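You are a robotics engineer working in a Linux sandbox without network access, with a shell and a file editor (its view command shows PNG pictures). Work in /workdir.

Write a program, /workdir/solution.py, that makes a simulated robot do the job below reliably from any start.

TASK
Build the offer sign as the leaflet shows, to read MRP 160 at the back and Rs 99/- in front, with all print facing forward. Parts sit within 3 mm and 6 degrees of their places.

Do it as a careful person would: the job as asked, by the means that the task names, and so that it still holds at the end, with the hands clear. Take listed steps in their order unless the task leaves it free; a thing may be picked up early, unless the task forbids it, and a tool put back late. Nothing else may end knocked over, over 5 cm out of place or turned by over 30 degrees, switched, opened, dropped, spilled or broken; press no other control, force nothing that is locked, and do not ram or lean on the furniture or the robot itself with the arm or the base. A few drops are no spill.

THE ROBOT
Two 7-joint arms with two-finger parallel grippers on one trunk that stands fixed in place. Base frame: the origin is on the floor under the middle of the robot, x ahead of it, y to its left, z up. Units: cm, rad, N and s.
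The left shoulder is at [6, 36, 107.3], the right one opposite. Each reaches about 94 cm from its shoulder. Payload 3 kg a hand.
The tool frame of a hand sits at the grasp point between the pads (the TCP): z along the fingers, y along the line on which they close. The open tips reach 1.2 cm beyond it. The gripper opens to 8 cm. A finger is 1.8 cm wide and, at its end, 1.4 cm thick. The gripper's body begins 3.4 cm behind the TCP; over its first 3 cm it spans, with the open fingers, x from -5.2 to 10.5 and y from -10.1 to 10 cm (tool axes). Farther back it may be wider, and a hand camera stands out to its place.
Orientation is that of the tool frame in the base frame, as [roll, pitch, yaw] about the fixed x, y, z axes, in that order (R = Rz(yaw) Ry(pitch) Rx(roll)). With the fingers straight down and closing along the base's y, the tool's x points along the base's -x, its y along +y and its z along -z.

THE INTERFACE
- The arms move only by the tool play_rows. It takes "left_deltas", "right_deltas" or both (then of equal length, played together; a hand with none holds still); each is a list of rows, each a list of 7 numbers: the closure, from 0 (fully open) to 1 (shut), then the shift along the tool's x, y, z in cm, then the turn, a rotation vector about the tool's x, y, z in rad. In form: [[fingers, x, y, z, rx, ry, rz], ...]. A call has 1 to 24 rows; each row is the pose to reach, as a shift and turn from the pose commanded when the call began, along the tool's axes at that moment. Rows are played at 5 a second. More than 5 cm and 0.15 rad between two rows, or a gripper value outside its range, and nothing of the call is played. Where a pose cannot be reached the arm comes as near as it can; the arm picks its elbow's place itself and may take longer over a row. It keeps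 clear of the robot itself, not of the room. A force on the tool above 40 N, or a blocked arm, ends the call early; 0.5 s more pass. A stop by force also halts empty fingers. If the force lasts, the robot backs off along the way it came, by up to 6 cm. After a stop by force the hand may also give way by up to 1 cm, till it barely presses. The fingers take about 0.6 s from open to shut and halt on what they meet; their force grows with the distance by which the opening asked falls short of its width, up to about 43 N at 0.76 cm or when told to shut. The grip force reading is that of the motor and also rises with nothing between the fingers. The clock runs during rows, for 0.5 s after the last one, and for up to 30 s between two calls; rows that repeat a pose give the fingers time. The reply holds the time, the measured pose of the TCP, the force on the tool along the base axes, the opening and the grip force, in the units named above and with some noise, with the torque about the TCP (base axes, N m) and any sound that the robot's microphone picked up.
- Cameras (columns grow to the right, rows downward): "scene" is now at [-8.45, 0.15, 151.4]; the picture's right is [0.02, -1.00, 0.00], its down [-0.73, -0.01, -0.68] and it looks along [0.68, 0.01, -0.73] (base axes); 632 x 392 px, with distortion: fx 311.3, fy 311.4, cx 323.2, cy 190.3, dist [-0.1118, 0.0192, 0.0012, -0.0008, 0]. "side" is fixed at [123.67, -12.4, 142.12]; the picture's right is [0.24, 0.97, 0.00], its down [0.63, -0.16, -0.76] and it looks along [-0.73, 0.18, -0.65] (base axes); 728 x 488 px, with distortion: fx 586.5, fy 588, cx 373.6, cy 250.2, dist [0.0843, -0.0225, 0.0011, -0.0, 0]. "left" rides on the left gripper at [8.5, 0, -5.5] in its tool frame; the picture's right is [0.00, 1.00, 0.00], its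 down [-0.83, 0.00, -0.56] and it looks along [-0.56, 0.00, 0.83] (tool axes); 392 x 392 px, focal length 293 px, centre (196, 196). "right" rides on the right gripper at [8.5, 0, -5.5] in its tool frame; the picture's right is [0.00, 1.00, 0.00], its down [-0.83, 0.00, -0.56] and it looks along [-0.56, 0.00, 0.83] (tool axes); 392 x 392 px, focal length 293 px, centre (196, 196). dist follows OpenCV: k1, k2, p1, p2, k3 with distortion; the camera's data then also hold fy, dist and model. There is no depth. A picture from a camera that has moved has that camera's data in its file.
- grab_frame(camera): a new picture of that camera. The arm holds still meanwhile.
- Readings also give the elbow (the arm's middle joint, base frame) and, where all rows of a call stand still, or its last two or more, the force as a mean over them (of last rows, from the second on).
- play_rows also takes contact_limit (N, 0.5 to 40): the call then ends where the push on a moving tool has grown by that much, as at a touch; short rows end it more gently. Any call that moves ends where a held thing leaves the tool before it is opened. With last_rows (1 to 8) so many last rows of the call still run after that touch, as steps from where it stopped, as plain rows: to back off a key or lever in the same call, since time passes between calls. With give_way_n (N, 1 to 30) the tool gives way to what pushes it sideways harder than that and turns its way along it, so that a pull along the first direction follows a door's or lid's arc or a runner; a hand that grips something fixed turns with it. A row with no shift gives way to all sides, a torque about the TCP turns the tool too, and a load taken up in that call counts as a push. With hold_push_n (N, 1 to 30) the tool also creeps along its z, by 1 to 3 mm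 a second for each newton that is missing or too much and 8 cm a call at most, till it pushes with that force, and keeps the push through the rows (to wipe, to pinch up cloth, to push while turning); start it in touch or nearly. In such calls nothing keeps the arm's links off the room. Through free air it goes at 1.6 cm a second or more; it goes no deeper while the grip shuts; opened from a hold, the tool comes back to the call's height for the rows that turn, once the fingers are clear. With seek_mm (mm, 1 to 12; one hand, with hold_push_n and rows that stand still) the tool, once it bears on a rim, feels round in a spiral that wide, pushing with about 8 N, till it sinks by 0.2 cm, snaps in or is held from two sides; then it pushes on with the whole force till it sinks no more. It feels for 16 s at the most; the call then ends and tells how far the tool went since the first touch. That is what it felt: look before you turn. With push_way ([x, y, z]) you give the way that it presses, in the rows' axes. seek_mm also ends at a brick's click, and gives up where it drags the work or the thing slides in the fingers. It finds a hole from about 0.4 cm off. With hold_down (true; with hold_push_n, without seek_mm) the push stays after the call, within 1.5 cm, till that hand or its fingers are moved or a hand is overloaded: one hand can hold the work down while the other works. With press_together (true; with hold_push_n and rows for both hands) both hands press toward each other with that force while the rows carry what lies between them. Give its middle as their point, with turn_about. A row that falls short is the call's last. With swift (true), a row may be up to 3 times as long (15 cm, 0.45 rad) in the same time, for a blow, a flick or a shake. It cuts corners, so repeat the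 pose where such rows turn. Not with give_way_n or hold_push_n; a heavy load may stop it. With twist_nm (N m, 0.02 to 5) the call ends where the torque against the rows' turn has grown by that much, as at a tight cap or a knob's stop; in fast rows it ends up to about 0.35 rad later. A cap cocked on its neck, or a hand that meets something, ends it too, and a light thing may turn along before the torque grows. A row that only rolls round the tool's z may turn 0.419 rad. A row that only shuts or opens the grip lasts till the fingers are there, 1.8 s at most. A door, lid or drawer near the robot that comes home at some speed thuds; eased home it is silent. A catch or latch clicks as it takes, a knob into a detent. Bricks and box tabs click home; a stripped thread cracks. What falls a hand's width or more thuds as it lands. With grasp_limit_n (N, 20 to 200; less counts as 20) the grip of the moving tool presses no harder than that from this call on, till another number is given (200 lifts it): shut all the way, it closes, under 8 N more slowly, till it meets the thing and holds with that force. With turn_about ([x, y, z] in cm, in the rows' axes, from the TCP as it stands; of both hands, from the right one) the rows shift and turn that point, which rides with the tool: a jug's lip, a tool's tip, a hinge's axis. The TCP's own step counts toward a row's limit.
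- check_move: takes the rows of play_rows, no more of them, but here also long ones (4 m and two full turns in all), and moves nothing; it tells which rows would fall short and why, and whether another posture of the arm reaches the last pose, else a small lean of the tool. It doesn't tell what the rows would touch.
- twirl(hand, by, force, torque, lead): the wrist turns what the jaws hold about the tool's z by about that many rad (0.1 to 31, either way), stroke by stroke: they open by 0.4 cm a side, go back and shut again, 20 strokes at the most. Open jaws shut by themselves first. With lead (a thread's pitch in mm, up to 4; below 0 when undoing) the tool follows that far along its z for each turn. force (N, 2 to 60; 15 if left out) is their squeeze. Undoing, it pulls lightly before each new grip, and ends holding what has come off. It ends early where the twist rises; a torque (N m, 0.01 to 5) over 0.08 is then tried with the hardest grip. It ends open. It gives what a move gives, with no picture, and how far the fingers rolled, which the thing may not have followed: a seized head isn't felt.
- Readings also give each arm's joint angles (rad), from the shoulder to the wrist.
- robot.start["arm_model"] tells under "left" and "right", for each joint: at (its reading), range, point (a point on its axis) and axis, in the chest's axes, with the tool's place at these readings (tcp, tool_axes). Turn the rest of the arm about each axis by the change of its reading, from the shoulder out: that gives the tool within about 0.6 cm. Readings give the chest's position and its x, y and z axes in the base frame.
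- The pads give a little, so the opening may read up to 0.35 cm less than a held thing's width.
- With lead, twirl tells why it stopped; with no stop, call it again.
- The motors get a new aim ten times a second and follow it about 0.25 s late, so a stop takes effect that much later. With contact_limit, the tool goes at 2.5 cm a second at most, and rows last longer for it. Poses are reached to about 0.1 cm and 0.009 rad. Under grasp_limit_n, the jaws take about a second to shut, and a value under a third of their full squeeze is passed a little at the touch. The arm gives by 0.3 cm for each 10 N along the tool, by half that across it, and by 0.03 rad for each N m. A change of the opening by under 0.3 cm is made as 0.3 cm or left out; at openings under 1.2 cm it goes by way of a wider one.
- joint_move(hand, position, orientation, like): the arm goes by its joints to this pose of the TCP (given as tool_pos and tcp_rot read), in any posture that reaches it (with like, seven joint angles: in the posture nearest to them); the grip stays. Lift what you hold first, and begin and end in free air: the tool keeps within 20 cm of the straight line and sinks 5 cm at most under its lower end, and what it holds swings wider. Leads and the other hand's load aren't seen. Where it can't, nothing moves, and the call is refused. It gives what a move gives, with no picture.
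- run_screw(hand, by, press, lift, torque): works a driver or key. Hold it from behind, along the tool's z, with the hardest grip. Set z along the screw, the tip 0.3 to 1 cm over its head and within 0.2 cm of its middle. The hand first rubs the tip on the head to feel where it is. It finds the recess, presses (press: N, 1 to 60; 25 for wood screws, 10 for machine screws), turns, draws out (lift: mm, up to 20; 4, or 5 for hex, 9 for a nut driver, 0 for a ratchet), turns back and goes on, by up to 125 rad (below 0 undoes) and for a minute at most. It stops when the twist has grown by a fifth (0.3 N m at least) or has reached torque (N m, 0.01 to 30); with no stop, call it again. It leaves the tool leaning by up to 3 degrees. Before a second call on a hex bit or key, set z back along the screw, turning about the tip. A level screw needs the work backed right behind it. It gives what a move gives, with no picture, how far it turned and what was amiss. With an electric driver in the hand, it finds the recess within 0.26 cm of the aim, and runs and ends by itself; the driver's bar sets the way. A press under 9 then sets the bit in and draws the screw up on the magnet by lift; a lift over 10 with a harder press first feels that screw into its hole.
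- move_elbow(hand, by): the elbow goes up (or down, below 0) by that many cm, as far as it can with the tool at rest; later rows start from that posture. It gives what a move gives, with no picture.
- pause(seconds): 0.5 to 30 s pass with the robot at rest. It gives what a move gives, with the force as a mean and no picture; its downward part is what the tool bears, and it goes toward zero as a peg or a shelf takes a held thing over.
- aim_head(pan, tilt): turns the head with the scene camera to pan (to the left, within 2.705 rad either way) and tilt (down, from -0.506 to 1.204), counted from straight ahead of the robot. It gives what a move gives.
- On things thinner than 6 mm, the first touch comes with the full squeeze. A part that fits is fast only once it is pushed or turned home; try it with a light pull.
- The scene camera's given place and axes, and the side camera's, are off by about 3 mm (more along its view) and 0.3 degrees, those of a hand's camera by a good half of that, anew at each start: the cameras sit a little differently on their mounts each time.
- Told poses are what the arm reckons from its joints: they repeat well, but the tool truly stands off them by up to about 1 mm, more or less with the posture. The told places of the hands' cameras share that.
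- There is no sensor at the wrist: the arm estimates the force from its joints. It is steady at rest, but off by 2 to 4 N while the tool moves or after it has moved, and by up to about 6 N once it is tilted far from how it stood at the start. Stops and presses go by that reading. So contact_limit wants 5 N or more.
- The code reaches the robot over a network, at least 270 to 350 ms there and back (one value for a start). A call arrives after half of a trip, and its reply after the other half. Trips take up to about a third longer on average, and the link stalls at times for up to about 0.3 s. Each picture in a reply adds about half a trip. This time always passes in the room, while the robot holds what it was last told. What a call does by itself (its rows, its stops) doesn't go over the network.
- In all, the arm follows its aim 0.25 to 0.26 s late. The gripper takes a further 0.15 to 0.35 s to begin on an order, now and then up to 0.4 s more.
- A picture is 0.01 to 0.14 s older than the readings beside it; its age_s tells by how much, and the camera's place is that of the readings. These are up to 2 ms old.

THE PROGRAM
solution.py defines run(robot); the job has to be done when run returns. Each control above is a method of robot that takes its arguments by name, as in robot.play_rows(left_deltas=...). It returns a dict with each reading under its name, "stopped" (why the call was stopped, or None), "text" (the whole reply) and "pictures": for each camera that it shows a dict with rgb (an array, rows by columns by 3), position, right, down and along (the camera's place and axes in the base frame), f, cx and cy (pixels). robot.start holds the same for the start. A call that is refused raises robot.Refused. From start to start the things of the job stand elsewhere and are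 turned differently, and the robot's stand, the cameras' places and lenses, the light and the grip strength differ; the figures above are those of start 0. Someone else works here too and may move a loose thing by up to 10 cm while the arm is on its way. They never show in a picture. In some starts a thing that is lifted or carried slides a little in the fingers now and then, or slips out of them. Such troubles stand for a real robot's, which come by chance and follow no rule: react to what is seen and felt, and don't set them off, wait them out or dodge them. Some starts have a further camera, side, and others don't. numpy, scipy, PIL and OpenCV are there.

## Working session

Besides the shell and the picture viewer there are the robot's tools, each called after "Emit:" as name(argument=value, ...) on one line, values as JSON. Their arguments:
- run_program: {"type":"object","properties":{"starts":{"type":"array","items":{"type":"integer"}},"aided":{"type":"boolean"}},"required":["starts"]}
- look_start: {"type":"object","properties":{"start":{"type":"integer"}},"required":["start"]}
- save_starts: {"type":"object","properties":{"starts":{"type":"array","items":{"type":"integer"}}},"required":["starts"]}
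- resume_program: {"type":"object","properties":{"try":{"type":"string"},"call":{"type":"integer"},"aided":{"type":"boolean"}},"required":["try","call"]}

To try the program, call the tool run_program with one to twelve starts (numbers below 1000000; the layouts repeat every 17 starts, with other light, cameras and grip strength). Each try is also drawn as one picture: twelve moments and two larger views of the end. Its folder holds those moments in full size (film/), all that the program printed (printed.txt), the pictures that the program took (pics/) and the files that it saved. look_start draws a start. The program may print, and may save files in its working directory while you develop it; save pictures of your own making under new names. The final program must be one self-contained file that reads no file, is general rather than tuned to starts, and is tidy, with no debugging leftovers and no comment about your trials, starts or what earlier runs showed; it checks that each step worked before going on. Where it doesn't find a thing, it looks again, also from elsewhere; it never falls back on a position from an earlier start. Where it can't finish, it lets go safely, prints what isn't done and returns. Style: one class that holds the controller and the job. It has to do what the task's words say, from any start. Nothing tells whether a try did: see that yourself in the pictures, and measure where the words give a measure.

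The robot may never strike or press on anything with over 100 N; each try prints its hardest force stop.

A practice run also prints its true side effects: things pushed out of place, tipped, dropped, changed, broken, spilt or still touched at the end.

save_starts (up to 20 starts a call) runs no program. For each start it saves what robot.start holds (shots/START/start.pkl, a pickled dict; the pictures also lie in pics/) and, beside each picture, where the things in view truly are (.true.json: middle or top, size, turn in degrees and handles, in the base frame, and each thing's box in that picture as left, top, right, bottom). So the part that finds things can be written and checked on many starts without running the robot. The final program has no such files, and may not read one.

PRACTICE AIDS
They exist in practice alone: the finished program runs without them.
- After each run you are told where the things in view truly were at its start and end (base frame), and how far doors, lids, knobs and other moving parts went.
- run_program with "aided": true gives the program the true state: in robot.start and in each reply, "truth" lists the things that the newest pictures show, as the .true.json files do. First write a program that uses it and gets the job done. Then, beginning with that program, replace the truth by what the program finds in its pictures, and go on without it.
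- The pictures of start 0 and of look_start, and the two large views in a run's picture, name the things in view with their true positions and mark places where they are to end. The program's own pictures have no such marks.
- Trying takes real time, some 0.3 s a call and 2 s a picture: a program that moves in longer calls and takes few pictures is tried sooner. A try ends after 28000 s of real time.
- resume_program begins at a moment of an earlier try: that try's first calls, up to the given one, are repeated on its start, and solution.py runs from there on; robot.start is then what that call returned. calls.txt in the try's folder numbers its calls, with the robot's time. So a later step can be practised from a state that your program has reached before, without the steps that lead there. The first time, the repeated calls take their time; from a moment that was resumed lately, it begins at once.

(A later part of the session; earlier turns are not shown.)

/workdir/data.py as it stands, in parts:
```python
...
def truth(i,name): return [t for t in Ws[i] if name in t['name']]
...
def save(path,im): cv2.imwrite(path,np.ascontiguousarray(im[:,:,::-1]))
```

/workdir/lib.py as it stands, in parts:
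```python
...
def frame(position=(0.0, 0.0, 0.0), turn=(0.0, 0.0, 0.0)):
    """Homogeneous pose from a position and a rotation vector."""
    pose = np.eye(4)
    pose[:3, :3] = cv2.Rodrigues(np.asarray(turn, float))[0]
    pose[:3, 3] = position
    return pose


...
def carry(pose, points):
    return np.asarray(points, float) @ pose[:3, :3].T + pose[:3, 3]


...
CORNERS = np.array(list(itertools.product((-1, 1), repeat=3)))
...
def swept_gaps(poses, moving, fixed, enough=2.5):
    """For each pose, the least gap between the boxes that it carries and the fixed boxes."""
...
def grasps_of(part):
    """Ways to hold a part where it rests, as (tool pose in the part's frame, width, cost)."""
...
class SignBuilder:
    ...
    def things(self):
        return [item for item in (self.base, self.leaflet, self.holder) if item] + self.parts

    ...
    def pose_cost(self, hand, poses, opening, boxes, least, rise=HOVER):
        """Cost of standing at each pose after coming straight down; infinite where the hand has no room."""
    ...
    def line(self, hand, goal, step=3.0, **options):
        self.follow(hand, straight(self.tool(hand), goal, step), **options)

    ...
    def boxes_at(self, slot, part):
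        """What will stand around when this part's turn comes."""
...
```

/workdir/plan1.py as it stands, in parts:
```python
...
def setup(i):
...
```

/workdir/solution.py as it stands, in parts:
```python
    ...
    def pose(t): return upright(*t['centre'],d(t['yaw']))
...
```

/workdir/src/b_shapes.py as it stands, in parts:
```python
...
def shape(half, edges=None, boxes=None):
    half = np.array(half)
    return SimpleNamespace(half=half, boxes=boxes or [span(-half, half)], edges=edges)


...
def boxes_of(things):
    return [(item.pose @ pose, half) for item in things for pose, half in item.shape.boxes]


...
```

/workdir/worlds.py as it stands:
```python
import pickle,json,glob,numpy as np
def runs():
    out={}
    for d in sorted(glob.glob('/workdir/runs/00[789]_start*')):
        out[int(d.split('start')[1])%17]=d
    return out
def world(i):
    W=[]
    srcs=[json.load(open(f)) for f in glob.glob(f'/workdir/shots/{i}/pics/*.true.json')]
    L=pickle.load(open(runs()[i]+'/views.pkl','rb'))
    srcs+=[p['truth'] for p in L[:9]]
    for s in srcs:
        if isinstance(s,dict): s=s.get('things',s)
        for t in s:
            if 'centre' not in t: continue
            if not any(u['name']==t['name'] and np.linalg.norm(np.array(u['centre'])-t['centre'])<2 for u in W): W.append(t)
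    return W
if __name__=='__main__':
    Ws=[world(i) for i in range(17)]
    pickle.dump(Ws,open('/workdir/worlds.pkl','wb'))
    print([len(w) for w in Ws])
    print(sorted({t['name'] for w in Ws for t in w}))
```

```bash
cd /workdir && cat src/e_job.py; cat plan1.py; cat data.py
```

```text
LINES = ((("MRP", "red"), ("1", "white"), ("6", "white"), ("0", "white")),
         (("Rs", "green"), ("9", "yellow"), ("9", "yellow"), ("/-", "yellow")))
STANDING, LYING = [np.eye(4)], [frame(turn=(np.pi / 2, 0, 0)), frame(turn=(0, np.pi / 2, 0))]
PARKS = {"left": pointing((30, 36, 118), np.pi), "right": pointing((34, -40, 112), np.pi)}
# Places of a hand's camera that together cover the work area from all sides: x, y, z and azimuth in degrees.
VIEWS = {"right": ((28, -6, 110, 0), (52, -10, 110, 0), (74, -22, 110, 90), (84, -8, 110, 180), (56, -14, 110, 180),
                   (38, -24, 110, 90)),
         "left": ((40, 20, 112, -90), (58, 14, 112, 180), (88, 14, 112, 180), (76, 24, 112, -90), (62, 12, 112, 0))}
LEFT_LIMIT = span((-50, 49, 0), (150, 80, 200))
HOVER = 6.0


def leaflet_steps():
    """The places on the base in the leaflet's order, each with the depth to which its part goes in."""
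    steps = [("block", colour, label, (x, y, top + 1.1), 1.2)
             for (y, top), line in zip(ROWS, LINES) for x, (label, colour) in zip(COLUMNS, line)]
    steps += [("post", "grey", "post", (x, HOLE_Y, 4.65), 3.0) for x in HOLES_X]
    steps += [("header", "green", "BLEACH", (0, HOLE_Y, 10.7), 1.8)]
    return [SimpleNamespace(kind=kind, colour=colour, label=label, pose=frame(place), depth=depth, part=None)
            for kind, colour, label, place, depth in steps]


def moved(item, pose):
    return SimpleNamespace(**{**vars(item), "pose": pose})


def lean_cost(poses):
    return (np.arccos(np.clip(-poses[..., 2, 2], -1, 1)) / 0.35) ** 2


class SignBuilder:
    """Finds the parts with the hands' cameras and builds the sign. Any setback raises RuntimeError."""

    def __init__(self, robot):
        self.robot, self.state = robot, robot.start
        self.models = {hand: self.arm_model(hand) for hand in HANDS}
        self.mounts = {hand: np.eye(4) for hand in HANDS}
        self.closure = {hand: 0.0 for hand in HANDS}
        self.hand, self.held = None, None
        self.table = self.base = self.leaflet = self.holder = self.inside = self.bare = None
        self.parts, self.slots = [], leaflet_steps()

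    # Readings and the model of the arms

    def arm_model(self, hand):
        data = self.state["arm_model"][hand]
        axes = Rotation.from_matrix(np.array(data["tool_axes"]).T).as_rotvec()
        return SimpleNamespace(chest=np.array(self.state["chest position"]), points=np.array(data["point"]),
                               axes=unit(np.array(data["axis"])), at=np.array(data["at"]),
                               limits=np.array(data["range"]), tool=frame(data["tcp"], axes))

    def tool(self, hand):
        turn = Rotation.from_euler("xyz", self.state[hand + "_tcp_rot"]).as_rotvec()
        return frame(self.state[hand + "_tool_pos"], turn)

    def opening(self, hand):
        return self.state[hand + "_opening"]

    def things(self):
        return [item for item in (self.base, self.leaflet, self.holder) if item] + self.parts

    def boxes_but(self, *left_out):
        return boxes_of(item for item in self.things() if not any(item is other for other in left_out))

    def room(self, hand):
        """What is in a hand's way besides the things: the table, the wall and the parked arm."""
        other = HANDS[1 - HANDS.index(hand)]
        model = self.models[other]
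        if not hasattr(model, "parked"):
            links = link_points(model, postures(model, PARKS[other][None])[0])[0]
            model.parked = ([(PARKS[other] @ pose, half + 1.5) for pose, half in HAND_BOXES + finger_boxes(8.0)]
                            + [(frame(link), np.full(3, LINK_RADIUS + 1.5)) for link in links])
        table = [] if self.table is None else [span((10, -80, self.table - 20), (150, 80, self.table))]
        return [LEFT_LIMIT, *model.parked, *table]

    def reach_cost(self, hand, poses, fixed):
        """Strain of the arm at each pose; infinite where it cannot get there with its links clear."""
        joints, strain = postures(self.models[hand], poses)
        clear = point_gaps(link_points(self.models[hand], joints), fixed).min((1, 2)) > LINK_RADIUS + 0.5
        return joints, np.where(clear, strain, np.inf)

    def pose_cost(self, hand, poses, opening, boxes, least, rise=HOVER):
        """Cost of standing at each pose after coming straight down; infinite where the hand has no room."""
        fixed = boxes + self.room(hand)
        gaps = np.minimum(swept_gaps(poses, finger_boxes(opening), fixed), swept_gaps(poses, HAND_BOXES, fixed) - 0.1)
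        costs, roomy = np.full(len(poses), np.inf), gaps > least
        if roomy.any():
            above = poses[roomy]
            above[:, 2, 3] += rise
            strain = self.reach_cost(hand, np.concatenate([poses[roomy], above]), fixed)[1].reshape(2, -1).max(0)
            costs[roomy] = strain + 2 * np.maximum(0.8 - gaps[roomy], 0)
        return costs

    # Moving

    def play(self, hand, poses, **options):
        """Go through the poses; returns whether the arm was stopped on the way."""
        while poses:
            origin, rows = inverse(self.tool(hand)), []
            for pose in poses[:24]:
                turn = turn_of(origin @ pose)
                if rows and length(turn) > 2.0:
                    break
                rows.append([self.closure[hand], *(origin @ pose)[:3, 3].tolist(), *turn.tolist()])
            poses = poses[len(rows):]
            self.state = self.robot.play_rows(**{hand + "_deltas": rows}, **options)
            trace("play", hand, len(rows), options, self.state)
            if self.held and self.opening(hand) < self.held.width - 0.6:
                self.held = None
                raise RuntimeError("the part slipped out of the fingers")
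            if self.state["stopped"]:
                return True
        return False

    def follow(self, hand, poses, **options):
        """Go through the poses in free air."""
        if self.play(hand, poses, **options):
            raise RuntimeError(f"the {hand} arm was stopped: {self.state['stopped']}")
        distance, angle = apart(self.tool(hand), poses[-1])
        if distance > 1.0 or angle > 0.06:
            raise RuntimeError(f"the {hand} arm fell short of its aim")

    def line(self, hand, goal, step=3.0, **options):
        self.follow(hand, straight(self.tool(hand), goal, step), **options)

    def settle(self, hand, goal):
        """Take out what is left of the error of the pose."""
        for _ in range(3):
            distance, angle = apart(self.tool(hand), goal)
            if distance < 0.035 and angle < 0.004:
                break
            self.line(hand, goal)

    def set_opening(self, hand, opening):
        self.closure[hand] = float(np.clip(1 - opening / 8, 0, 1))
        self.play(hand, [self.tool(hand)] * 3)

    def routes(self, start, goal, step):
        """Ways to the goal, the low and short ones first: (straight up, across, straight down)."""
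        change = (lean_and_yaw(goal)[1] - lean_and_yaw(start)[1] + np.pi) % (2 * np.pi) - np.pi
        lowest = min(start[2, 3], goal[2, 3])
        for detour, rise in itertools.product((False, True), (0, 2, 4, 6, 9, 12, 16, 21, 27)):
            first, last = (shifted(pose, max(lowest + rise - pose[2, 3], 0) * UP) for pose in (start, goal))
            for turn in (change, change - np.sign(change) * 2 * np.pi):
                across = sweep(first, last, turn, step)
                if detour:
                    middle = pointing((55, 0, across[len(across) // 2][2, 3]), lean_and_yaw(first)[1] + turn / 2)
                    across = sweep(first, middle, turn / 2, step) + sweep(middle, last, turn / 2, step)
                yield [straight(start, first, step), across, straight(last, goal, step)]

    def route(self, hand, start, goal):
        """The first way to the goal that the arm can take with room to spare, or None."""
        opening = max(self.opening(hand), 8 * (1 - self.closure[hand]))
        moving, fixed = HAND_BOXES + finger_boxes(opening), self.boxes_but(self.held and self.held.part) + self.room(hand)
        if self.held:
            moving = moving + boxes_of([moved(self.held.part, self.held.pose)])
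        ends = swept_gaps(np.array([start, goal]), moving, fixed)
        for up, across, down in self.routes(start, goal, 3.0 if self.held else 4.5):
            level = [up[-1], *across]
            level += [blend(one, two, share) for one, two in zip(level, across) for share in (1 / 3, 2 / 3)]
            if (swept_gaps(np.array(level), moving, fixed).min() < 1.5
                    or swept_gaps(np.array(up), moving, fixed).min() < min(ends[0] - 0.1, 0.5)
                    or swept_gaps(np.array(down), moving, fixed).min() < min(ends[1] - 0.1, 0.5)):
                continue
            poses = up + across + down
            joints, strain = self.reach_cost(hand, np.array([start, *poses]), fixed)
            if np.isfinite(strain[len(up):]).all() and np.abs(np.diff(joints, axis=0)).max() < 0.7:
                return [pose for pose, before in zip(poses, [start] + poses) if max(apart(pose, before)) > 1e-6] or [goal]
        return None

    def travel(self, hand, goal, opening=None):
        """Bring a hand to a pose, clear of everything, with the other arm parked."""
        if self.hand not in (None, hand):
            self.travel(self.hand, PARKS[self.hand])
        self.hand = hand
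        self.raise_elbow(hand)
        if opening is not None:
            self.closure[hand] = float(1 - opening / 8)
        poses = self.route(hand, self.tool(hand), goal)
        if poses is None:
            raise RuntimeError(f"no clear way for the {hand} arm")
        self.follow(hand, poses)

    def raise_elbow(self, hand):
        """The arm drifts sideways at its shoulder; bring it back to the posture that the plans assume."""
        joints, model, here = np.array(self.state[hand + "_joint angles"]), self.models[hand], self.tool(hand)
        if self.held or abs(joints[2]) < 0.7:
            return
        goal = shifted(here, max((self.table or 0) + 22 - here[2, 3], 0) * UP)
        wanted, strain = postures(model, goal[None])
        if not np.isfinite(strain[0]):
            return
        self.line(hand, goal)
        joints = np.array(self.state[hand + "_joint angles"])
        passed = forward(model, np.linspace(joints, wanted[0], 12))[0]
        if swept_gaps(passed, HAND_BOXES + finger_boxes(8.0), self.boxes_but() + self.room(hand), 5).min() < 3:
            return
        try:
            self.state = self.robot.joint_move(hand=hand, position=goal[:3, 3].tolist(), like=wanted[0].tolist(),
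                                               orientation=Rotation.from_matrix(goal[:3, :3]).as_euler("xyz").tolist())
            trace("joint_move", hand, joints, {}, self.state)
        except self.robot.Refused:
            pass

    def park_both(self):
        for hand in HANDS:
            here = self.tool(hand)
            self.line(hand, shifted(here, max(112 - here[2, 3], 0) * UP), 4.5)
            here = self.tool(hand)
            turn = (lean_and_yaw(PARKS[hand])[1] - lean_and_yaw(here)[1] + np.pi) % (2 * np.pi) - np.pi
            self.follow(hand, sweep(here, PARKS[hand], turn, 4.5))

    # Looking

    def look(self, camera):
        reply = self.robot.grab_frame(camera=camera)
        data = reply["pictures"][camera]
        if camera not in HANDS:
            return keep(picture_of(data, camera), reply, self)
        fingers = [(self.tool(camera) @ pose, half) for pose, half in finger_boxes(self.opening(camera))]
        picture = picture_of(data, camera, fingers)
        picture.pose = picture.pose @ self.mounts[camera]
        return keep(picture, reply, self)

    def look_around(self, offset):
        """Pictures of the work area from all sides, from places shifted by the offset."""
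        pictures = []
        for hand in sorted(VIEWS, key=lambda side: side != (self.hand or "right")):
            for *eye, azimuth in VIEWS[hand]:
                goal = viewing(np.add(eye, offset), np.radians(azimuth), np.radians(65))
                if self.view_from(hand, goal):
                    pictures.append(self.look(hand))
        return pictures

    def view_from(self, hand, goal):
        """Go to a place to look from, if there is a way to it."""
        if self.route(hand, self.tool(hand) if hand == self.hand else PARKS[hand], goal) is None:
            return False
        self.travel(hand, goal, 8.0)
        return True

    def survey(self, offset=(0, 0, 0)):
        """Find everything anew."""
        pictures = self.look_around(offset)
        first = self.base is None
        if first:
            self.table = table_height(pictures)
        self.locate_base(pictures)
        if first:
            self.table = self.base.pose[2, 3] - 2.9
            self.refine_cameras([self.base], pictures)
        self.inside, self.bare = table_maps(pictures + [self.overview], self.table)
        self.leaflet = find_leaflet(pictures + [self.overview], self.table, self.inside, self.bare) or self.leaflet
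        before = self.parts
        self.parts = [slot.part for slot in self.slots if slot.part]
        self.locate_standing(pictures)
        if first:
            self.refine_cameras([item for item in self.things() if item.kind not in ("leaflet", "post")], pictures)
        self.locate_fallen(pictures)
        for part in self.parts:
            self.recall(part, before)
            for picture in pictures:
                self.read(part, picture)
        self.read_closely()
        trace("survey", self)

    def refine_cameras(self, things, pictures):
        corrections, rise = calibrate(things, pictures)
        self.mounts = {hand: self.mounts[hand] @ corrections[hand] for hand in HANDS}
        self.table += rise

    def locate_base(self, pictures):
        seated = [slot for slot in self.slots if slot.part]
        spread = (0.2, 0.2, 0.05, 0.001, 0.001, 0.02)
        if not self.base or align(self.base, pictures, boxes_of(slot.part for slot in seated), spread) < 0.6:
            base = find_base(pictures, self.table)
            if base is None:
                raise RuntimeError("the base is not to be seen")
            self.base = base
        for slot in seated:
            slot.part.pose = self.base.pose @ slot.pose
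        for slot in seated:
            if not self.sits(slot, slot.part, pictures):
                slot.part = None

    def locate_standing(self, pictures):
        for kind, colour in (("header", "green"), *(key for key in LABELS if key[0] == "block")):
            self.parts += find_parts(pictures, kind, colour, STANDING, [self.table], self.inside > 0,
                                     [item for item in self.things() if item is not self.holder])
        if not self.lacking("post", "grey"):
            return
        others = [item for item in self.things() if item is not self.holder]
        tops = find_parts(pictures, "post", "grey", STANDING, [self.table + 0.6], self.bare > 0, others)
< truncated lines 296-337 >
...el) if slot.label in labels else result.append(slot)
        return result

    def loose(self):
        return [part for part in self.parts if not any(slot.part is part for slot in self.slots)]

    def read_closely(self):
        """Look at unread parts from nearby, as long as a part of their kind is wanted."""
        eyes = []
        for _ in range(24):
            wanted = {(slot.kind, slot.colour) for slot in self.unmatched()}
            unread = [part for part in self.parts if not part.label and (part.kind, part.colour) in wanted
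                      and sum(owner is part for owner, _ in eyes) < 4]
            views = [(*view, part) for part in unread
                     for view in self.reading_views(part, [eye for owner, eye in eyes if owner is part])]
            for _, hand, goal, part in sorted(views, key=lambda view: -view[0])[:12]:
                if self.view_from(hand, goal):
                    break
            else:
                return
            eyes.append((part, carry(goal, CAMERA_PLACE)))
            picture = self.look(hand)
            for other in unread:
                seen = moved(other, other.pose)
                if align(seen, [picture], self.boxes_but(other), (0.12, 0.12, 0.05, 0.002, 0.002, 0.02)) > 0.5:
                    other.pose = seen.pose
                    self.read(other, picture)

    def reading_views(self, part, used):
        """Good places to see the face that may bear the print, as (merit, hand, tool pose)."""
        half, others, views = part.shape.half, self.boxes_but(part), []
        for turn, index in ((HALF_TURNS[0], [0, 2]), (HALF_TURNS[3], [1, 3])):
            pose, hope = part.pose @ turn, np.clip(part.evidence[index].max(), -0.6, 0.1)
            face = carry(pose, [(x * half[0], -half[1], z * half[2]) for x in (-0.6, 0.6) for z in (-0.35, 0.2, 0.75)])
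            for azimuth, rise, distance in itertools.product(np.radians(np.arange(0, 360, 20)),
                                                             np.radians((35, 45, 55, 65, 75)), (14, 18, 23)):
                way = np.array([-np.cos(azimuth) * np.cos(rise), -np.sin(azimuth) * np.cos(rise), np.sin(rise)])
                eye, frontal = face.mean(0) + distance * way, -way @ pose[:3, 1]
                if frontal < 0.25 or any(length(eye - other) < 6 for other in used):
                    continue
                shown = 1 - hidden(eye, face, others, 0.2).mean()
                merit = min(293 * frontal / distance, 10) * shown ** 3 * np.exp(4 * hope) - distance / 100
                views += [(merit, viewing(eye, azimuth, rise + tip)) for tip in (0.2, -0.1) if merit > 1]
        result = []
        for hand in HANDS if views else ():
            costs = self.pose_cost(hand, np.array([pose for _, pose in views]), 8.0, self.boxes_but(), 1.6)
            ranked = [(merit - cost - 3 * (hand != self.hand) - 0.03 * apart(pose, self.tool(hand))[0], hand, pose)
                      for (merit, pose), cost in zip(views, costs) if np.isfinite(cost)]
            result += sorted(ranked, key=lambda view: -view[0])[:3]
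        return result

    def sits(self, slot, part, pictures):
        """Whether the pictures show the part home in its place; its pose is fitted on the way."""
        part.pose = home = self.base.pose @ slot.pose
        quality = align(part, pictures, self.boxes_but(part), (0.08, 0.08, 0.4, 0.015, 0.015, 0.015))
        distance, angle = apart(part.pose, home)
        trace("sits", slot.label, quality, inverse(home) @ part.pose, self)
        return quality > 0.45 and distance < 0.27 and angle < 0.08

    # Planning

    def holds(self, part, boxes):
        """The grasps that have room, cheapest first."""
        grasps, result = grasps_of(part), []
        for hand, width in itertools.product(HANDS, {grasp[1] for grasp in grasps}):
            some = [grasp for grasp in grasps if grasp[1] == width]
            poses = part.pose @ np.array([grasp[0] for grasp in some])
            costs = self.pose_cost(hand, poses, width + 0.5, boxes, 0.1)
            costs[swept_gaps(poses, HAND_BOXES, boxes_of([part])) < 0.3] = np.inf
            result += [SimpleNamespace(part=part, hand=hand, grasp=grasp, width=width,
                                       cost=own + cost + 0.4 * (hand != self.hand))
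                       for (grasp, _, own), cost in zip(some, costs) if np.isfinite(cost)]
        return sorted(result, key=lambda hold: hold.cost)

    def pair(self, holds, goals, boxes, least, shorts, count):
        """Moves that set a held part down at one of the goals, or short of it, cheapest first."""
        moves, table = [], self.room(HANDS[0])[-1:]
        for hand, width in {(hold.hand, hold.width) for hold in holds}:
            some = [hold for hold in holds if (hold.hand, hold.width) == (hand, width)]
            poses = goals[0] @ np.array([hold.grasp for hold in some])
            costs = np.array([hold.cost for hold in some]) + lean_cost(poses)
            costs[swept_gaps(poses, HAND_BOXES + finger_boxes(width), table) < 0.3] = np.inf
            options = [(some[index], costs[index] + short, goal, short) for index in np.argsort(costs)[:count]
                       if np.isfinite(costs[index]) for goal in goals for short in shorts]
            if not options:
                continue
            poses = np.array([shifted(goal, short * UP) @ hold.grasp for hold, _, goal, short in options])
            extra = self.pose_cost(hand, poses, width + 0.45, boxes, least)
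            moves += [SimpleNamespace(**{**vars(hold), "cost": cost + more}, goal=goal)
                      for (hold, cost, goal, _), more in zip(options, extra) if np.isfinite(more)]
        return sorted(moves, key=lambda move: move.cost)

    def seating(self, part, slot, boxes, holds=None):
        """The best move of a part straight into its place, or None."""
        home = self.base.pose @ slot.pose
        goals, shorts = [home], (0.0, 0.3, 0.6) if part.kind == "block" else (0.0,)
        holds = self.holds(part, boxes) if holds is None else holds
        if part.kind == "post":
            goals = [home @ frame(turn=yaw * UP) for yaw in np.radians(np.arange(0, 360, 15))]
            flipped = [goal @ HALF_TURNS[1] for goal in goals]
            moves = self.pair(holds, goals, boxes, 0.1, shorts, 12) + self.pair(holds, flipped, boxes, 0.1, shorts, 12)
        else:
            moves = self.pair(holds, goals, boxes, 0.0, shorts, 40)
        return min(moves, key=lambda move: move.cost, default=None)

    def free_goals(self, part, rest, boxes):
        """Poses in this attitude on the bare table with room all round, near the part and the base."""
        half = np.abs(rest[:3, :3]) @ part.shape.half
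        spots = np.array(list(itertools.product(np.arange(30, 85, 3.0), np.arange(-24, 34, 3.0),
                                                [self.table + half[2]])))
        spots = spots[(map_value(self.bare, spots) > 2.5) & (map_value(self.inside, spots) > 4.0)]
        if not len(spots):
            return []
        room = np.minimum(point_gaps(spots, boxes).min(1), map_value(self.inside, spots))
        costs = (0.03 * length(spots - part.pose[:3, 3]) + 0.03 * length(spots - self.base.pose[:3, 3])
                 + 0.5 * np.maximum(7 - room, 0))
        footprint, goals = np.array(list(itertools.product((-1, -0.5, 0, 0.5, 1), (-1, 1), [0]))) * half, []
        for spot in spots[np.argsort(costs)]:
            poses = np.array([upright(*spot, yaw) for yaw in yaw_of(self.base.pose) + np.radians(np.arange(0, 360, 30))])
            gaps = swept_gaps(poses @ rest, part.shape.boxes, boxes, 3.0)
            goals += [pose @ rest for pose, gap in zip(poses, gaps)
                      if gap > 2.8 and map_value(self.bare, carry(pose, footprint)).min() > 1.2]
            if len(goals) > 300:
                break
        return goals

    def staging(self, part, slot, later):
        """A move to a free spot from which the part can go to its place among the later boxes, or None."""
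        boxes = self.boxes_but(part)
        holds, best = self.holds(part, boxes), None
        goals = self.free_goals(part, STANDING[0], boxes + later) if holds else []
        tried = []
        for move in self.pair(holds, goals, boxes, 0.3, (0.0,), 6) if goals else ():
            if len(tried) >= 24 or (best and move.cost + 1.0 > best.cost):
                break
            if sum(apart(move.goal, goal)[1] < 0.1 for goal in tried) >= 3 or any(goal is move.goal for goal in tried):
                continue
            tried.append(move.goal)
            onward = self.seating(moved(part, move.goal), slot, later)
            if onward and (best is None or move.cost + onward.cost < best.cost):
                best = SimpleNamespace(**{**vars(move), "cost": move.cost + onward.cost})
        return best

    def boxes_at(self, slot, part):
        """What will stand around when this part's turn comes."""
        things, gone = [], [part]
        for earlier in self.slots[:[other is slot for other in self.slots].index(True)]:
            fitting = [other for other in self.loose() if other.label == earlier.label
                       and not any(other is one for one in gone)]
            if not earlier.part:
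                gone += fitting[:1]
                things.append(thing(earlier.kind, self.base.pose @ earlier.pose))
        return self.boxes_but(*gone) + boxes_of(things)

    def next_move(self, slot):
        """The next move towards filling this place; its slot is None if it only sets a part down elsewhere."""
        parts = [part for part in self.loose() if part.label == slot.label]
        if not parts:
            raise RuntimeError(f"no {slot.kind} {slot.label} is to be seen")
        direct = min(filter(None, (self.seating(part, slot, self.boxes_but(part)) for part in parts)),
                     key=lambda move: move.cost, default=None)
        if direct is None or direct.cost > 9:
            staged = min(filter(None, (self.staging(part, slot, self.boxes_but(part)) for part in parts)),
                         key=lambda move: move.cost, default=None)
            if staged and (direct is None or staged.cost + 2 < direct.cost):
                return staged, None
        if direct:
            return direct, slot
        raise RuntimeError(f"no way to take hold of the {slot.kind} {slot.label}")

    def early_move(self):
        """A move for a part that the growing sign would shut in, or None."""
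        for slot in [slot for slot in self.slots if not slot.part][1:]:
            for part in [part for part in self.loose() if part.label == slot.label and part.kind != "post"]:
                later = self.boxes_at(slot, part)
                holds = self.holds(part, later)
                if not holds or holds[0].cost > 7:
                    move = self.staging(part, slot, later)
                    if move and (not holds or move.cost < holds[0].cost + 4):
                        return move
        return None
from data import *
import time,sys
LAB={'one':'1','six':'6','zero':'0','eight':'8','nine':'9','five':'5','stroke':'/-','red':'MRP','green':'Rs','header':'BLEACH','sign post':'post'}
def setup(i):
    st=pickle.load(open(f'shots/{i}/start.pkl','rb')); B=SignBuilder(SimpleNamespace(start=st)); B.table=74.0; B.hand='right'
    B.inside,B.bare=table_maps(views(i)[:9],74.0)
    for t in Ws[i]:
        n=t['name']
        if n=='sign base': B.base=thing('base',tpose(t))
        elif 'leaflet' in n: B.leaflet=thing('leaflet',tpose(t))
        elif 'holder' in n: B.holder=thing('holder',tpose(t))
        elif [k for k in LAB if k in n]:
            kind='block' if 'block' in n else n.split()[1]; p=thing(kind,tpose(t),{'post':'grey','header':'green'}.get(kind,n.split()[0])); p.label=[v for k,v in LAB.items() if k in n][0]; B.parts.append(p)
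    return B
def desc(m,slot):
    T=m.part.pose@m.grasp; return '%s%s:%s%d/w%.1f/c%.1f'%('' if slot else '*',m.part.label,m.hand[0],round(np.degrees(np.arccos(min(1,-T[2,2])))),m.width,m.cost)
def simulate(B):
    s=''
    def do(m,slot):
        nonlocal s
        s+=' '+desc(m,slot); h=m.hand; B.state=dict(B.state); B.state[h+'_opening']=m.width+1; B.closure[h]=1-(m.width+1)/8
        a=shifted(m.part.pose@m.grasp,HOVER*UP); b=shifted(m.goal@m.grasp,((slot.depth if slot else 0)+2.5)*UP)
        if B.route(h,B.last if h==B.hand else PARKS[h],a) is None: s+='[NOWAY1]'
        B.held=SimpleNamespace(part=m.part,pose=inverse(m.grasp),width=m.width)
        if B.route(h,m.part.pose@m.grasp,b) is None: s+='[NOWAY2]'
        B.held=None; m.part.pose=m.goal; B.hand=h; B.last=shifted(m.goal@m.grasp,HOVER*UP)
        if B.route(h,B.last,PARKS[h]) is None: s+='[NOPARK]'
        if slot: slot.part=m.part
    B.last=PARKS['right']
    for _ in range(6):
        m=B.early_move()
        if not m: break
        s+=' EARLY'; do(m,None)
    for slot in B.slots:
        for _ in range(4):
            if slot.part: break
            try: do(*B.next_move(slot))
            except RuntimeError as e:
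                s+=' FAIL(%s)'%slot.label; p=[p for p in B.loose() if p.label==slot.label][0]; p.pose=B.base.pose@slot.pose; slot.part=p
    return s
if __name__=='__main__':
    for i in map(int,sys.argv[1:]):
        B=setup(i); t0=time.time(); print(i,simulate(B),'t%.0f'%(time.time()-t0),flush=True)
import pickle
from lib import *
from worlds import runs
np.set_printoptions(precision=2,suppress=True,linewidth=200)
Ws=pickle.load(open('/workdir/worlds.pkl','rb'))
def toolpose(st,h):
    T=frame(st[h+'_tool_pos']); T[:3,:3]=Rotation.from_euler('xyz',st[h+'_tcp_rot']).as_matrix(); return T
def pic(p):
    h=p['camera']; f=[]
    if h in HANDS: T=toolpose(p['state'],h); f=[(T@a,b) for a,b in finger_boxes(p['state'][h+'_opening'])]
    q=picture_of(p,h,f); q.raw=p; return q
def views(i): return [pic(p) for p in pickle.load(open(runs()[i]+'/views.pkl','rb'))]
def tpose(t): return upright(*t['centre'],np.radians(t['yaw']))
def truth(i,name): return [t for t in Ws[i] if name in t['name']]
def draw(p,things,k=2,flip=True):
    im=cv2.resize((255*(np.clip(p.rgb,0,255)/255)**.7).astype(np.uint8),None,fx=k,fy=k,interpolation=cv2.INTER_CUBIC)
    for it in things:
        if it.shape.edges is None:
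            for T,h in boxes_of([it]):
                c=(project(p,carry(T,CORNERS*h))+.5)*k
                for a in range(8):
                    for b in (1,2,4):
                        if not a&b: cv2.line(im,tuple(c[a].astype(int)),tuple(c[a|b].astype(int)),(255,0,255),1)
            continue
        _,px,_,w=outline(it,p,boxes_of(o for o in things if o is not it))
        for (u,v),x in zip((px+.5)*k-.5,w): cv2.circle(im,(int(round(u*4)),int(round(v*4))),3,(0,255,255) if x==1 else (255,0,255),-1,cv2.LINE_AA,2)
    return im[::-1,::-1].copy() if flip and p.camera in HANDS else im
def save(path,im): cv2.imwrite(path,np.ascontiguousarray(im[:,:,::-1]))
```

```bash
cd /workdir && sed -n 252,305p src/e_job.py; cat build.py; cat dev.py | head -80
```

```text
            self.table = self.base.pose[2, 3] - 2.9
            self.refine_cameras([self.base], pictures)
        self.inside, self.bare = table_maps(pictures + [self.overview], self.table)
        self.leaflet = find_leaflet(pictures + [self.overview], self.table, self.inside, self.bare) or self.leaflet
        before = self.parts
        self.parts = [slot.part for slot in self.slots if slot.part]
        self.locate_standing(pictures)
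        if first:
            self.refine_cameras([item for item in self.things() if item.kind not in ("leaflet", "post")], pictures)
        self.locate_fallen(pictures)
        for part in self.parts:
            self.recall(part, before)
            for picture in pictures:
                self.read(part, picture)
        self.read_closely()
        trace("survey", self)

    def refine_cameras(self, things, pictures):
        corrections, rise = calibrate(things, pictures)
        self.mounts = {hand: self.mounts[hand] @ corrections[hand] for hand in HANDS}
        self.table += rise

    def locate_base(self, pictures):
        seated = [slot for slot in self.slots if slot.part]
        spread = (0.2, 0.2, 0.05, 0.001, 0.001, 0.02)
        if not self.base or align(self.base, pictures, boxes_of(slot.part for slot in seated), spread) < 0.6:
            base = find_base(pictures, self.table)
            if base is None:
                raise RuntimeError("the base is not to be seen")
            self.base = base
        for slot in seated:
            slot.part.pose = self.base.pose @ slot.pose
        for slot in seated:
            if not self.sits(slot, slot.part, pictures):
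                slot.part = None

    def locate_standing(self, pictures):
        for kind, colour in (("header", "green"), *(key for key in LABELS if key[0] == "block")):
            self.parts += find_parts(pictures, kind, colour, STANDING, [self.table], self.inside > 0,
                                     [item for item in self.things() if item is not self.holder])
        if not self.lacking("post", "grey"):
            return
        others = [item for item in self.things() if item is not self.holder]
        tops = find_parts(pictures, "post", "grey", STANDING, [self.table + 0.6], self.bare > 0, others)
        self.holder = find_holder(pictures, tops[:4], self.table, boxes_of(others)) or self.holder
        shine = votes(pictures, "grey", self.table + 10.1)[0]
        for y in (-2.4, 2.4) if self.holder else ():
            post = thing("post", self.holder.pose @ frame((0, y, 3.85)), "grey")
            quality = align(post, pictures, self.boxes_but(), (0.08, 0.08, 0.05, 0.002, 0.002, 0.001))
            if quality > 0.45 and map_value(shine, post.pose[:3, 3]) > 0.4:
                self.parts.append(post)

    def lacking(self, kind, colour):
        """How many more parts of this kind and colour the sign takes than are known."""
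import glob,sys
src=''.join(open(f).read() for f in sorted(glob.glob('/workdir/src/*.py')))
open('/workdir/lib.py','w').write(src)
if 'sol' in sys.argv: open('/workdir/solution.py','w').write(src)
import json,cv2,numpy as np
from scipy.spatial.transform import Rotation as Rot
def load(path):
    d=json.load(open(path+'.json')); d={k:(np.array(v) if isinstance(v,list) else v) for k,v in d.items()}
    d['rgb']=cv2.imread(path+'.png')[:,:,::-1].copy(); return d
def proj(c,P):
    q=(np.asarray(P)-c['position'])@np.stack([c['right'],c['down'],c['along']],1)
    x,y=q[...,0]/q[...,2],q[...,1]/q[...,2]
    if 'dist' in c:
        k1,k2,p1,p2,k3=c['dist'];r=x*x+y*y;s=1+k1*r+k2*r*r+k3*r**3
        x,y=x*s+2*p1*x*y+p2*(r+2*x*x),y*s+p1*(r+2*y*y)+2*p2*x*y
    return np.stack([c['f']*x+c['cx'],c.get('fy',c['f'])*y+c['cy']],-1)
def rect(c,o,u,v,ru,rv,k):
    a=np.arange(ru[0],ru[1],1/k);b=np.arange(rv[1],rv[0],-1/k)
    P=np.array(o)+a[None,:,None]*np.array(u)+b[:,None,None]*np.array(v)
    m=proj(c,P).astype(np.float32)-0.5
    return cv2.remap(c['rgb'],m[...,0],m[...,1],cv2.INTER_CUBIC)
def gam(im,g=0.55): return (255*(im/255.)**g).astype(np.uint8)
def save(p,im): cv2.imwrite(p,np.ascontiguousarray(im[:,:,::-1]))
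```

View /workdir/start0/pics/000_scene.png

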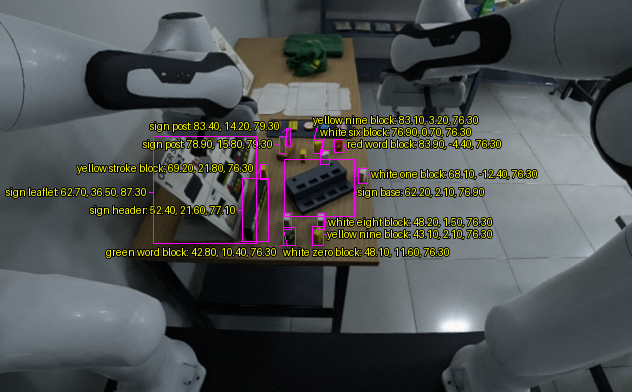

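```bash
cd /workdir && sed -n 303,345p src/e_job.py; cat > tt.py <<'E'
from data import *
for i in range(17):
    b=truth(i,'sign base')[0]; h=truth(i,'header')[0]; l=truth(i,'leaflet')[0]; ho=truth(i,'holder')[0]
    print(i,'base',b['centre'][:2],b['yaw'],'hdr',h['centre'][:2],h['yaw'],'leaf',l['centre'][:2],l['yaw'],'holder',ho['centre'][:2])
E
python tt.py
```

```text
    def lacking(self, kind, colour):
        """How many more parts of this kind and colour the sign takes than are known."""
        return (sum((slot.kind, slot.colour) == (kind, colour) for slot in self.slots)
                - sum((part.kind, part.colour) == (kind, colour) for part in self.parts))

    def locate_fallen(self, pictures):
        pass

    def recall(self, part, before):
        """Keep what was read on a part that has not moved."""
        for old, turn in itertools.product(before, HALF_TURNS):
            distance, angle = apart(part.pose @ turn, old.pose)
            if old.colour == part.colour and old.kind == part.kind and distance < 0.35 and angle < 0.08:
                part.pose, part.label, part.evidence = part.pose @ turn, old.label, old.evidence
                return

    def read(self, part, picture):
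        """Add what a picture shows of a part's print. Once that is sure, name the part and turn its frame to it."""
        if part.label:
            return
        fits, clarity = print_evidence(part, picture, self.boxes_but(part))
        worth = np.minimum(clarity / 6, 1)[:, None] ** 2
        part.evidence = part.evidence + worth * (-np.log(1 - np.clip(fits, 0, 0.97) ** 2) - 0.3)
        second, best = np.sort(part.evidence.ravel())[-2:]
        if best > (0.7 if part.kind == "block" else 0.25) and best - second > 0.25:
            turn, index = np.unravel_index(part.evidence.argmax(), part.evidence.shape)
            part.pose, part.label = part.pose @ HALF_TURNS[turn], LABELS[part.kind, part.colour][index]

    def unmatched(self):
        """The open places for which no part is known."""
        labels, result = [part.label for part in self.loose()], []
        for slot in self.slots:
            if not slot.part:
                labels.remove(slot.label) if slot.label in labels else result.append(slot)
        return result

    def loose(self):
        return [part for part in self.parts if not any(slot.part is part for slot in self.slots)]

    def read_closely(self):
        """Look at unread parts from nearby, as long as a part of their kind is wanted."""
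        eyes = []
0 base [62.2, 2.1] -57.0 hdr [52.4, 21.6] -5.0 leaf [62.7, 36.5] 2.0 holder [81.1, 15.0]
1 base [50.2, 6.0] -107.0 hdr [34.6, 9.6] 65.0 leaf [52.9, 34.6] 10.0 holder [66.8, 15.3]
2 base [63.6, 7.9] 1.0 hdr [60.3, 18.2] -2.0 leaf [66.1, 35.6] 5.0 holder [79.2, 18.1]
3 base [61.4, 10.6] -2.0 hdr [43.0, 13.4] -56.0 leaf [66.0, 38.0] -2.0 holder [77.8, 16.4]
4 base [63.6, 2.4] -2.0 hdr [52.0, 13.3] 6.0 leaf [68.8, 32.7] -3.0 holder [72.0, 17.9]
5 base [62.5, 5.9] -5.0 hdr [52.7, 17.4] -5.0 leaf [67.2, 31.6] 0.0 holder [76.4, 16.8]
6 base [57.8, 7.1] 0.0 hdr [47.8, 23.7] -8.0 leaf [58.0, 40.4] 5.0 holder [69.5, 20.6]
7 base [62.2, 2.6] -1.0 hdr [48.7, 15.4] 8.0 leaf [67.3, 30.7] 0.0 holder [78.5, 10.9]
8 base [57.6, 2.8] 0.0 hdr [57.6, 13.5] 172.0 leaf [56.0, 34.4] 2.0 holder [73.9, 9.7]
9 base [52.8, 2.1] 0.0 hdr [41.4, 12.0] 6.0 leaf [49.2, 32.8] 2.0 holder [62.8, 12.8]
10 base [62.8, 2.1] 0.0 hdr [53.7, 16.0] -15.0 leaf [68.3, 32.5] -2.0 holder [74.3, 17.1]
11 base [57.8, 2.1] 0.0 hdr [36.6, 3.3] -82.0 leaf [54.2, 32.1] 3.0 holder [79.4, 9.7]
12 base [53.7, -7.5] 103.0 hdr [35.7, 10.0] -109.0 leaf [50.0, 33.4] -4.0 holder [69.1, 13.4]
13 base [51.5, 0.5] -1.0 hdr [41.8, 15.3] -1.0 leaf [51.6, 32.2] -12.0 holder [68.1, 11.3]
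14 base [62.8, 7.1] 0.0 hdr [56.1, 21.7] 8.0 leaf [63.6, 39.4] 0.0 holder [75.6, 19.7]
15 base [63.5, 7.5] 175.0 hdr [57.0, 24.6] -2.0 leaf [60.1, 42.8] 2.0 holder [73.9, 21.1]
16 base [63.3, 2.7] -4.0 hdr [49.1, 14.1] -3.0 leaf [62.7, 35.6] -13.0 holder [82.5, 13.0]
```

```bash
cd /workdir && cat > top.py <<'E'
from plan1 import *
COL={'red':(220,30,30),'green':(20,150,40),'white':(255,255,255),'yellow':(240,210,0),'grey':(120,120,160),None:(60,60,60)}
def top(B,extra=(),k=5):
    im=np.full((70*k,75*k,3),(170,130,90),np.uint8)
    f=lambda P:np.column_stack([(48-P[:,1])*k,(95-P[:,0])*k]).round().astype(np.int32)
    for it in B.things():
        for T,h in boxes_of([it]):
            c=cv2.convexHull(f(carry(T,CORNERS*h))); cv2.fillConvexPoly(im,c,COL[it.colour]); cv2.polylines(im,[c],True,(0,0,0))
        if it.kind in('block','header','base'):
            a=f(carry(it.pose,[(0,0,0),(0,-it.shape.half[1]-1.5,0)])); cv2.line(im,tuple(map(int,a[0])),tuple(map(int,a[1])),(0,0,255),2)
            if it.kind=='block': cv2.putText(im,str(it.label),tuple(map(int,a[0]+(8,-6))),0,.35,(0,0,0))
    for T,h in extra: cv2.polylines(im,[cv2.convexHull(f(carry(T,CORNERS*h)))],True,(255,0,255))
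    return im
if __name__=='__main__':
    ims=[top(setup(int(i))) for i in sys.argv[1:]]
    while len(ims)%3: ims.append(ims[0]*0)
    save('v/a.png',np.vstack([np.hstack(ims[i:i+3]) for i in range(0,len(ims),3)]))
E
python build.py; python top.py 0 2 4 5 7 8
```

```text
(no output)
```

View /workdir/v/a.png

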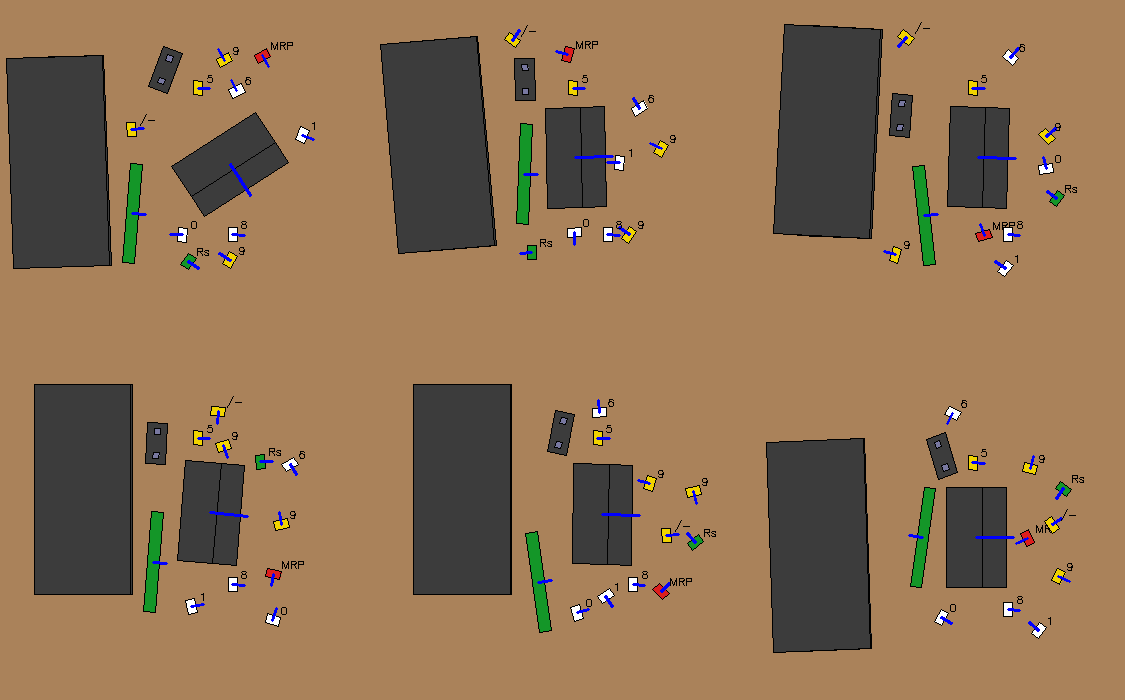

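```bash
cd /workdir && cat > diag.py <<'E'
from plan1 import *
def diag(i,label):
    B=setup(i); p=[q for q in B.parts if q.label==label][0]
    slot=[s for s in B.slots if s.label==label][0]
    boxes=B.boxes_at(slot,p)
    gs=grasps_of(p); out=[]
    for roll,yaw in itertools.product((0,-6,6,-12,12),(0,-12,12)):
        for hand in HANDS:
            for width in {g[1] for g in gs}:
                some=[g for g in gs if g[1]==width]
                poses=np.array([p.pose@frame(turn=(0,0,np.radians(yaw)))@g[0]@frame(turn=(np.radians(roll),0,0)) for g in some])
                c=B.pose_cost(hand,poses,width+0.5+0.03*(abs(roll)+abs(yaw)),boxes,0.1)
                c[swept_gaps(poses,HAND_BOXES,boxes_of([p]))<0.3]=np.inf
                for g,x,T in zip(some,c,poses):
                    if np.isfinite(x): out.append((round(g[2]+x+abs(roll)/6+abs(yaw)/12,1),hand[0],roll,yaw,width,round(np.degrees(np.arccos(-T[2,2]))),round(x,1),round(T[2,3]-74,1)))
    out.sort(); print(i,label,len(out),'plain',len([o for o in out if o[2]==0 and o[3]==0]))
    for o in out[:3]: print('   ',*o)
for i,l in ((0,'BLEACH'),(5,'BLEACH'),(2,'MRP'),(2,'/-'),(4,'/-'),(7,'6'),(8,'6')): diag(i,l)
E
python diag.py
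```

```text
0 BLEACH 450 plain 0
    3.3 l 12 0 2.4 12 0.3 5.3
    3.3 r 12 0 2.4 12 0.3 5.3
    3.4 l 12 0 2.4 12 0.0 5.8
5 BLEACH 102 plain 0
    4.3 l -12 0 2.4 12 0.5 6.2
    4.3 l -12 0 2.4 12 0.9 5.8
    4.3 l -12 0 2.4 12 1.3 5.3
2 MRP 43 plain 0
    2.9 l 0 -12 1.8 10 0.6 3.7
    3.0 l 0 -12 1.8 10 0.7 3.7
    3.1 l 0 -12 1.8 10 0.4 4.1
2 /- 11 plain 0
    5.1 l -12 12 1.8 12 1.4 3.7
    5.1 l 12 0 1.8 12 1.4 4.6
    5.3 l -12 12 1.8 12 1.2 4.1
4 /- 44 plain 0
    4.3 l -6 0 1.8 21 1.0 3.7
    4.3 l 6 0 1.8 21 1.0 3.7
    4.4 l -6 0 1.8 21 0.6 4.1
7 6 0 plain 0
8 6 4 plain 0
    7.1 l 12 -12 2.8 23 1.3 3.7
    7.6 l 12 -12 2.8 23 1.3 4.1
    7.8 l 12 -12 2.8 16 2.2 4.6
```

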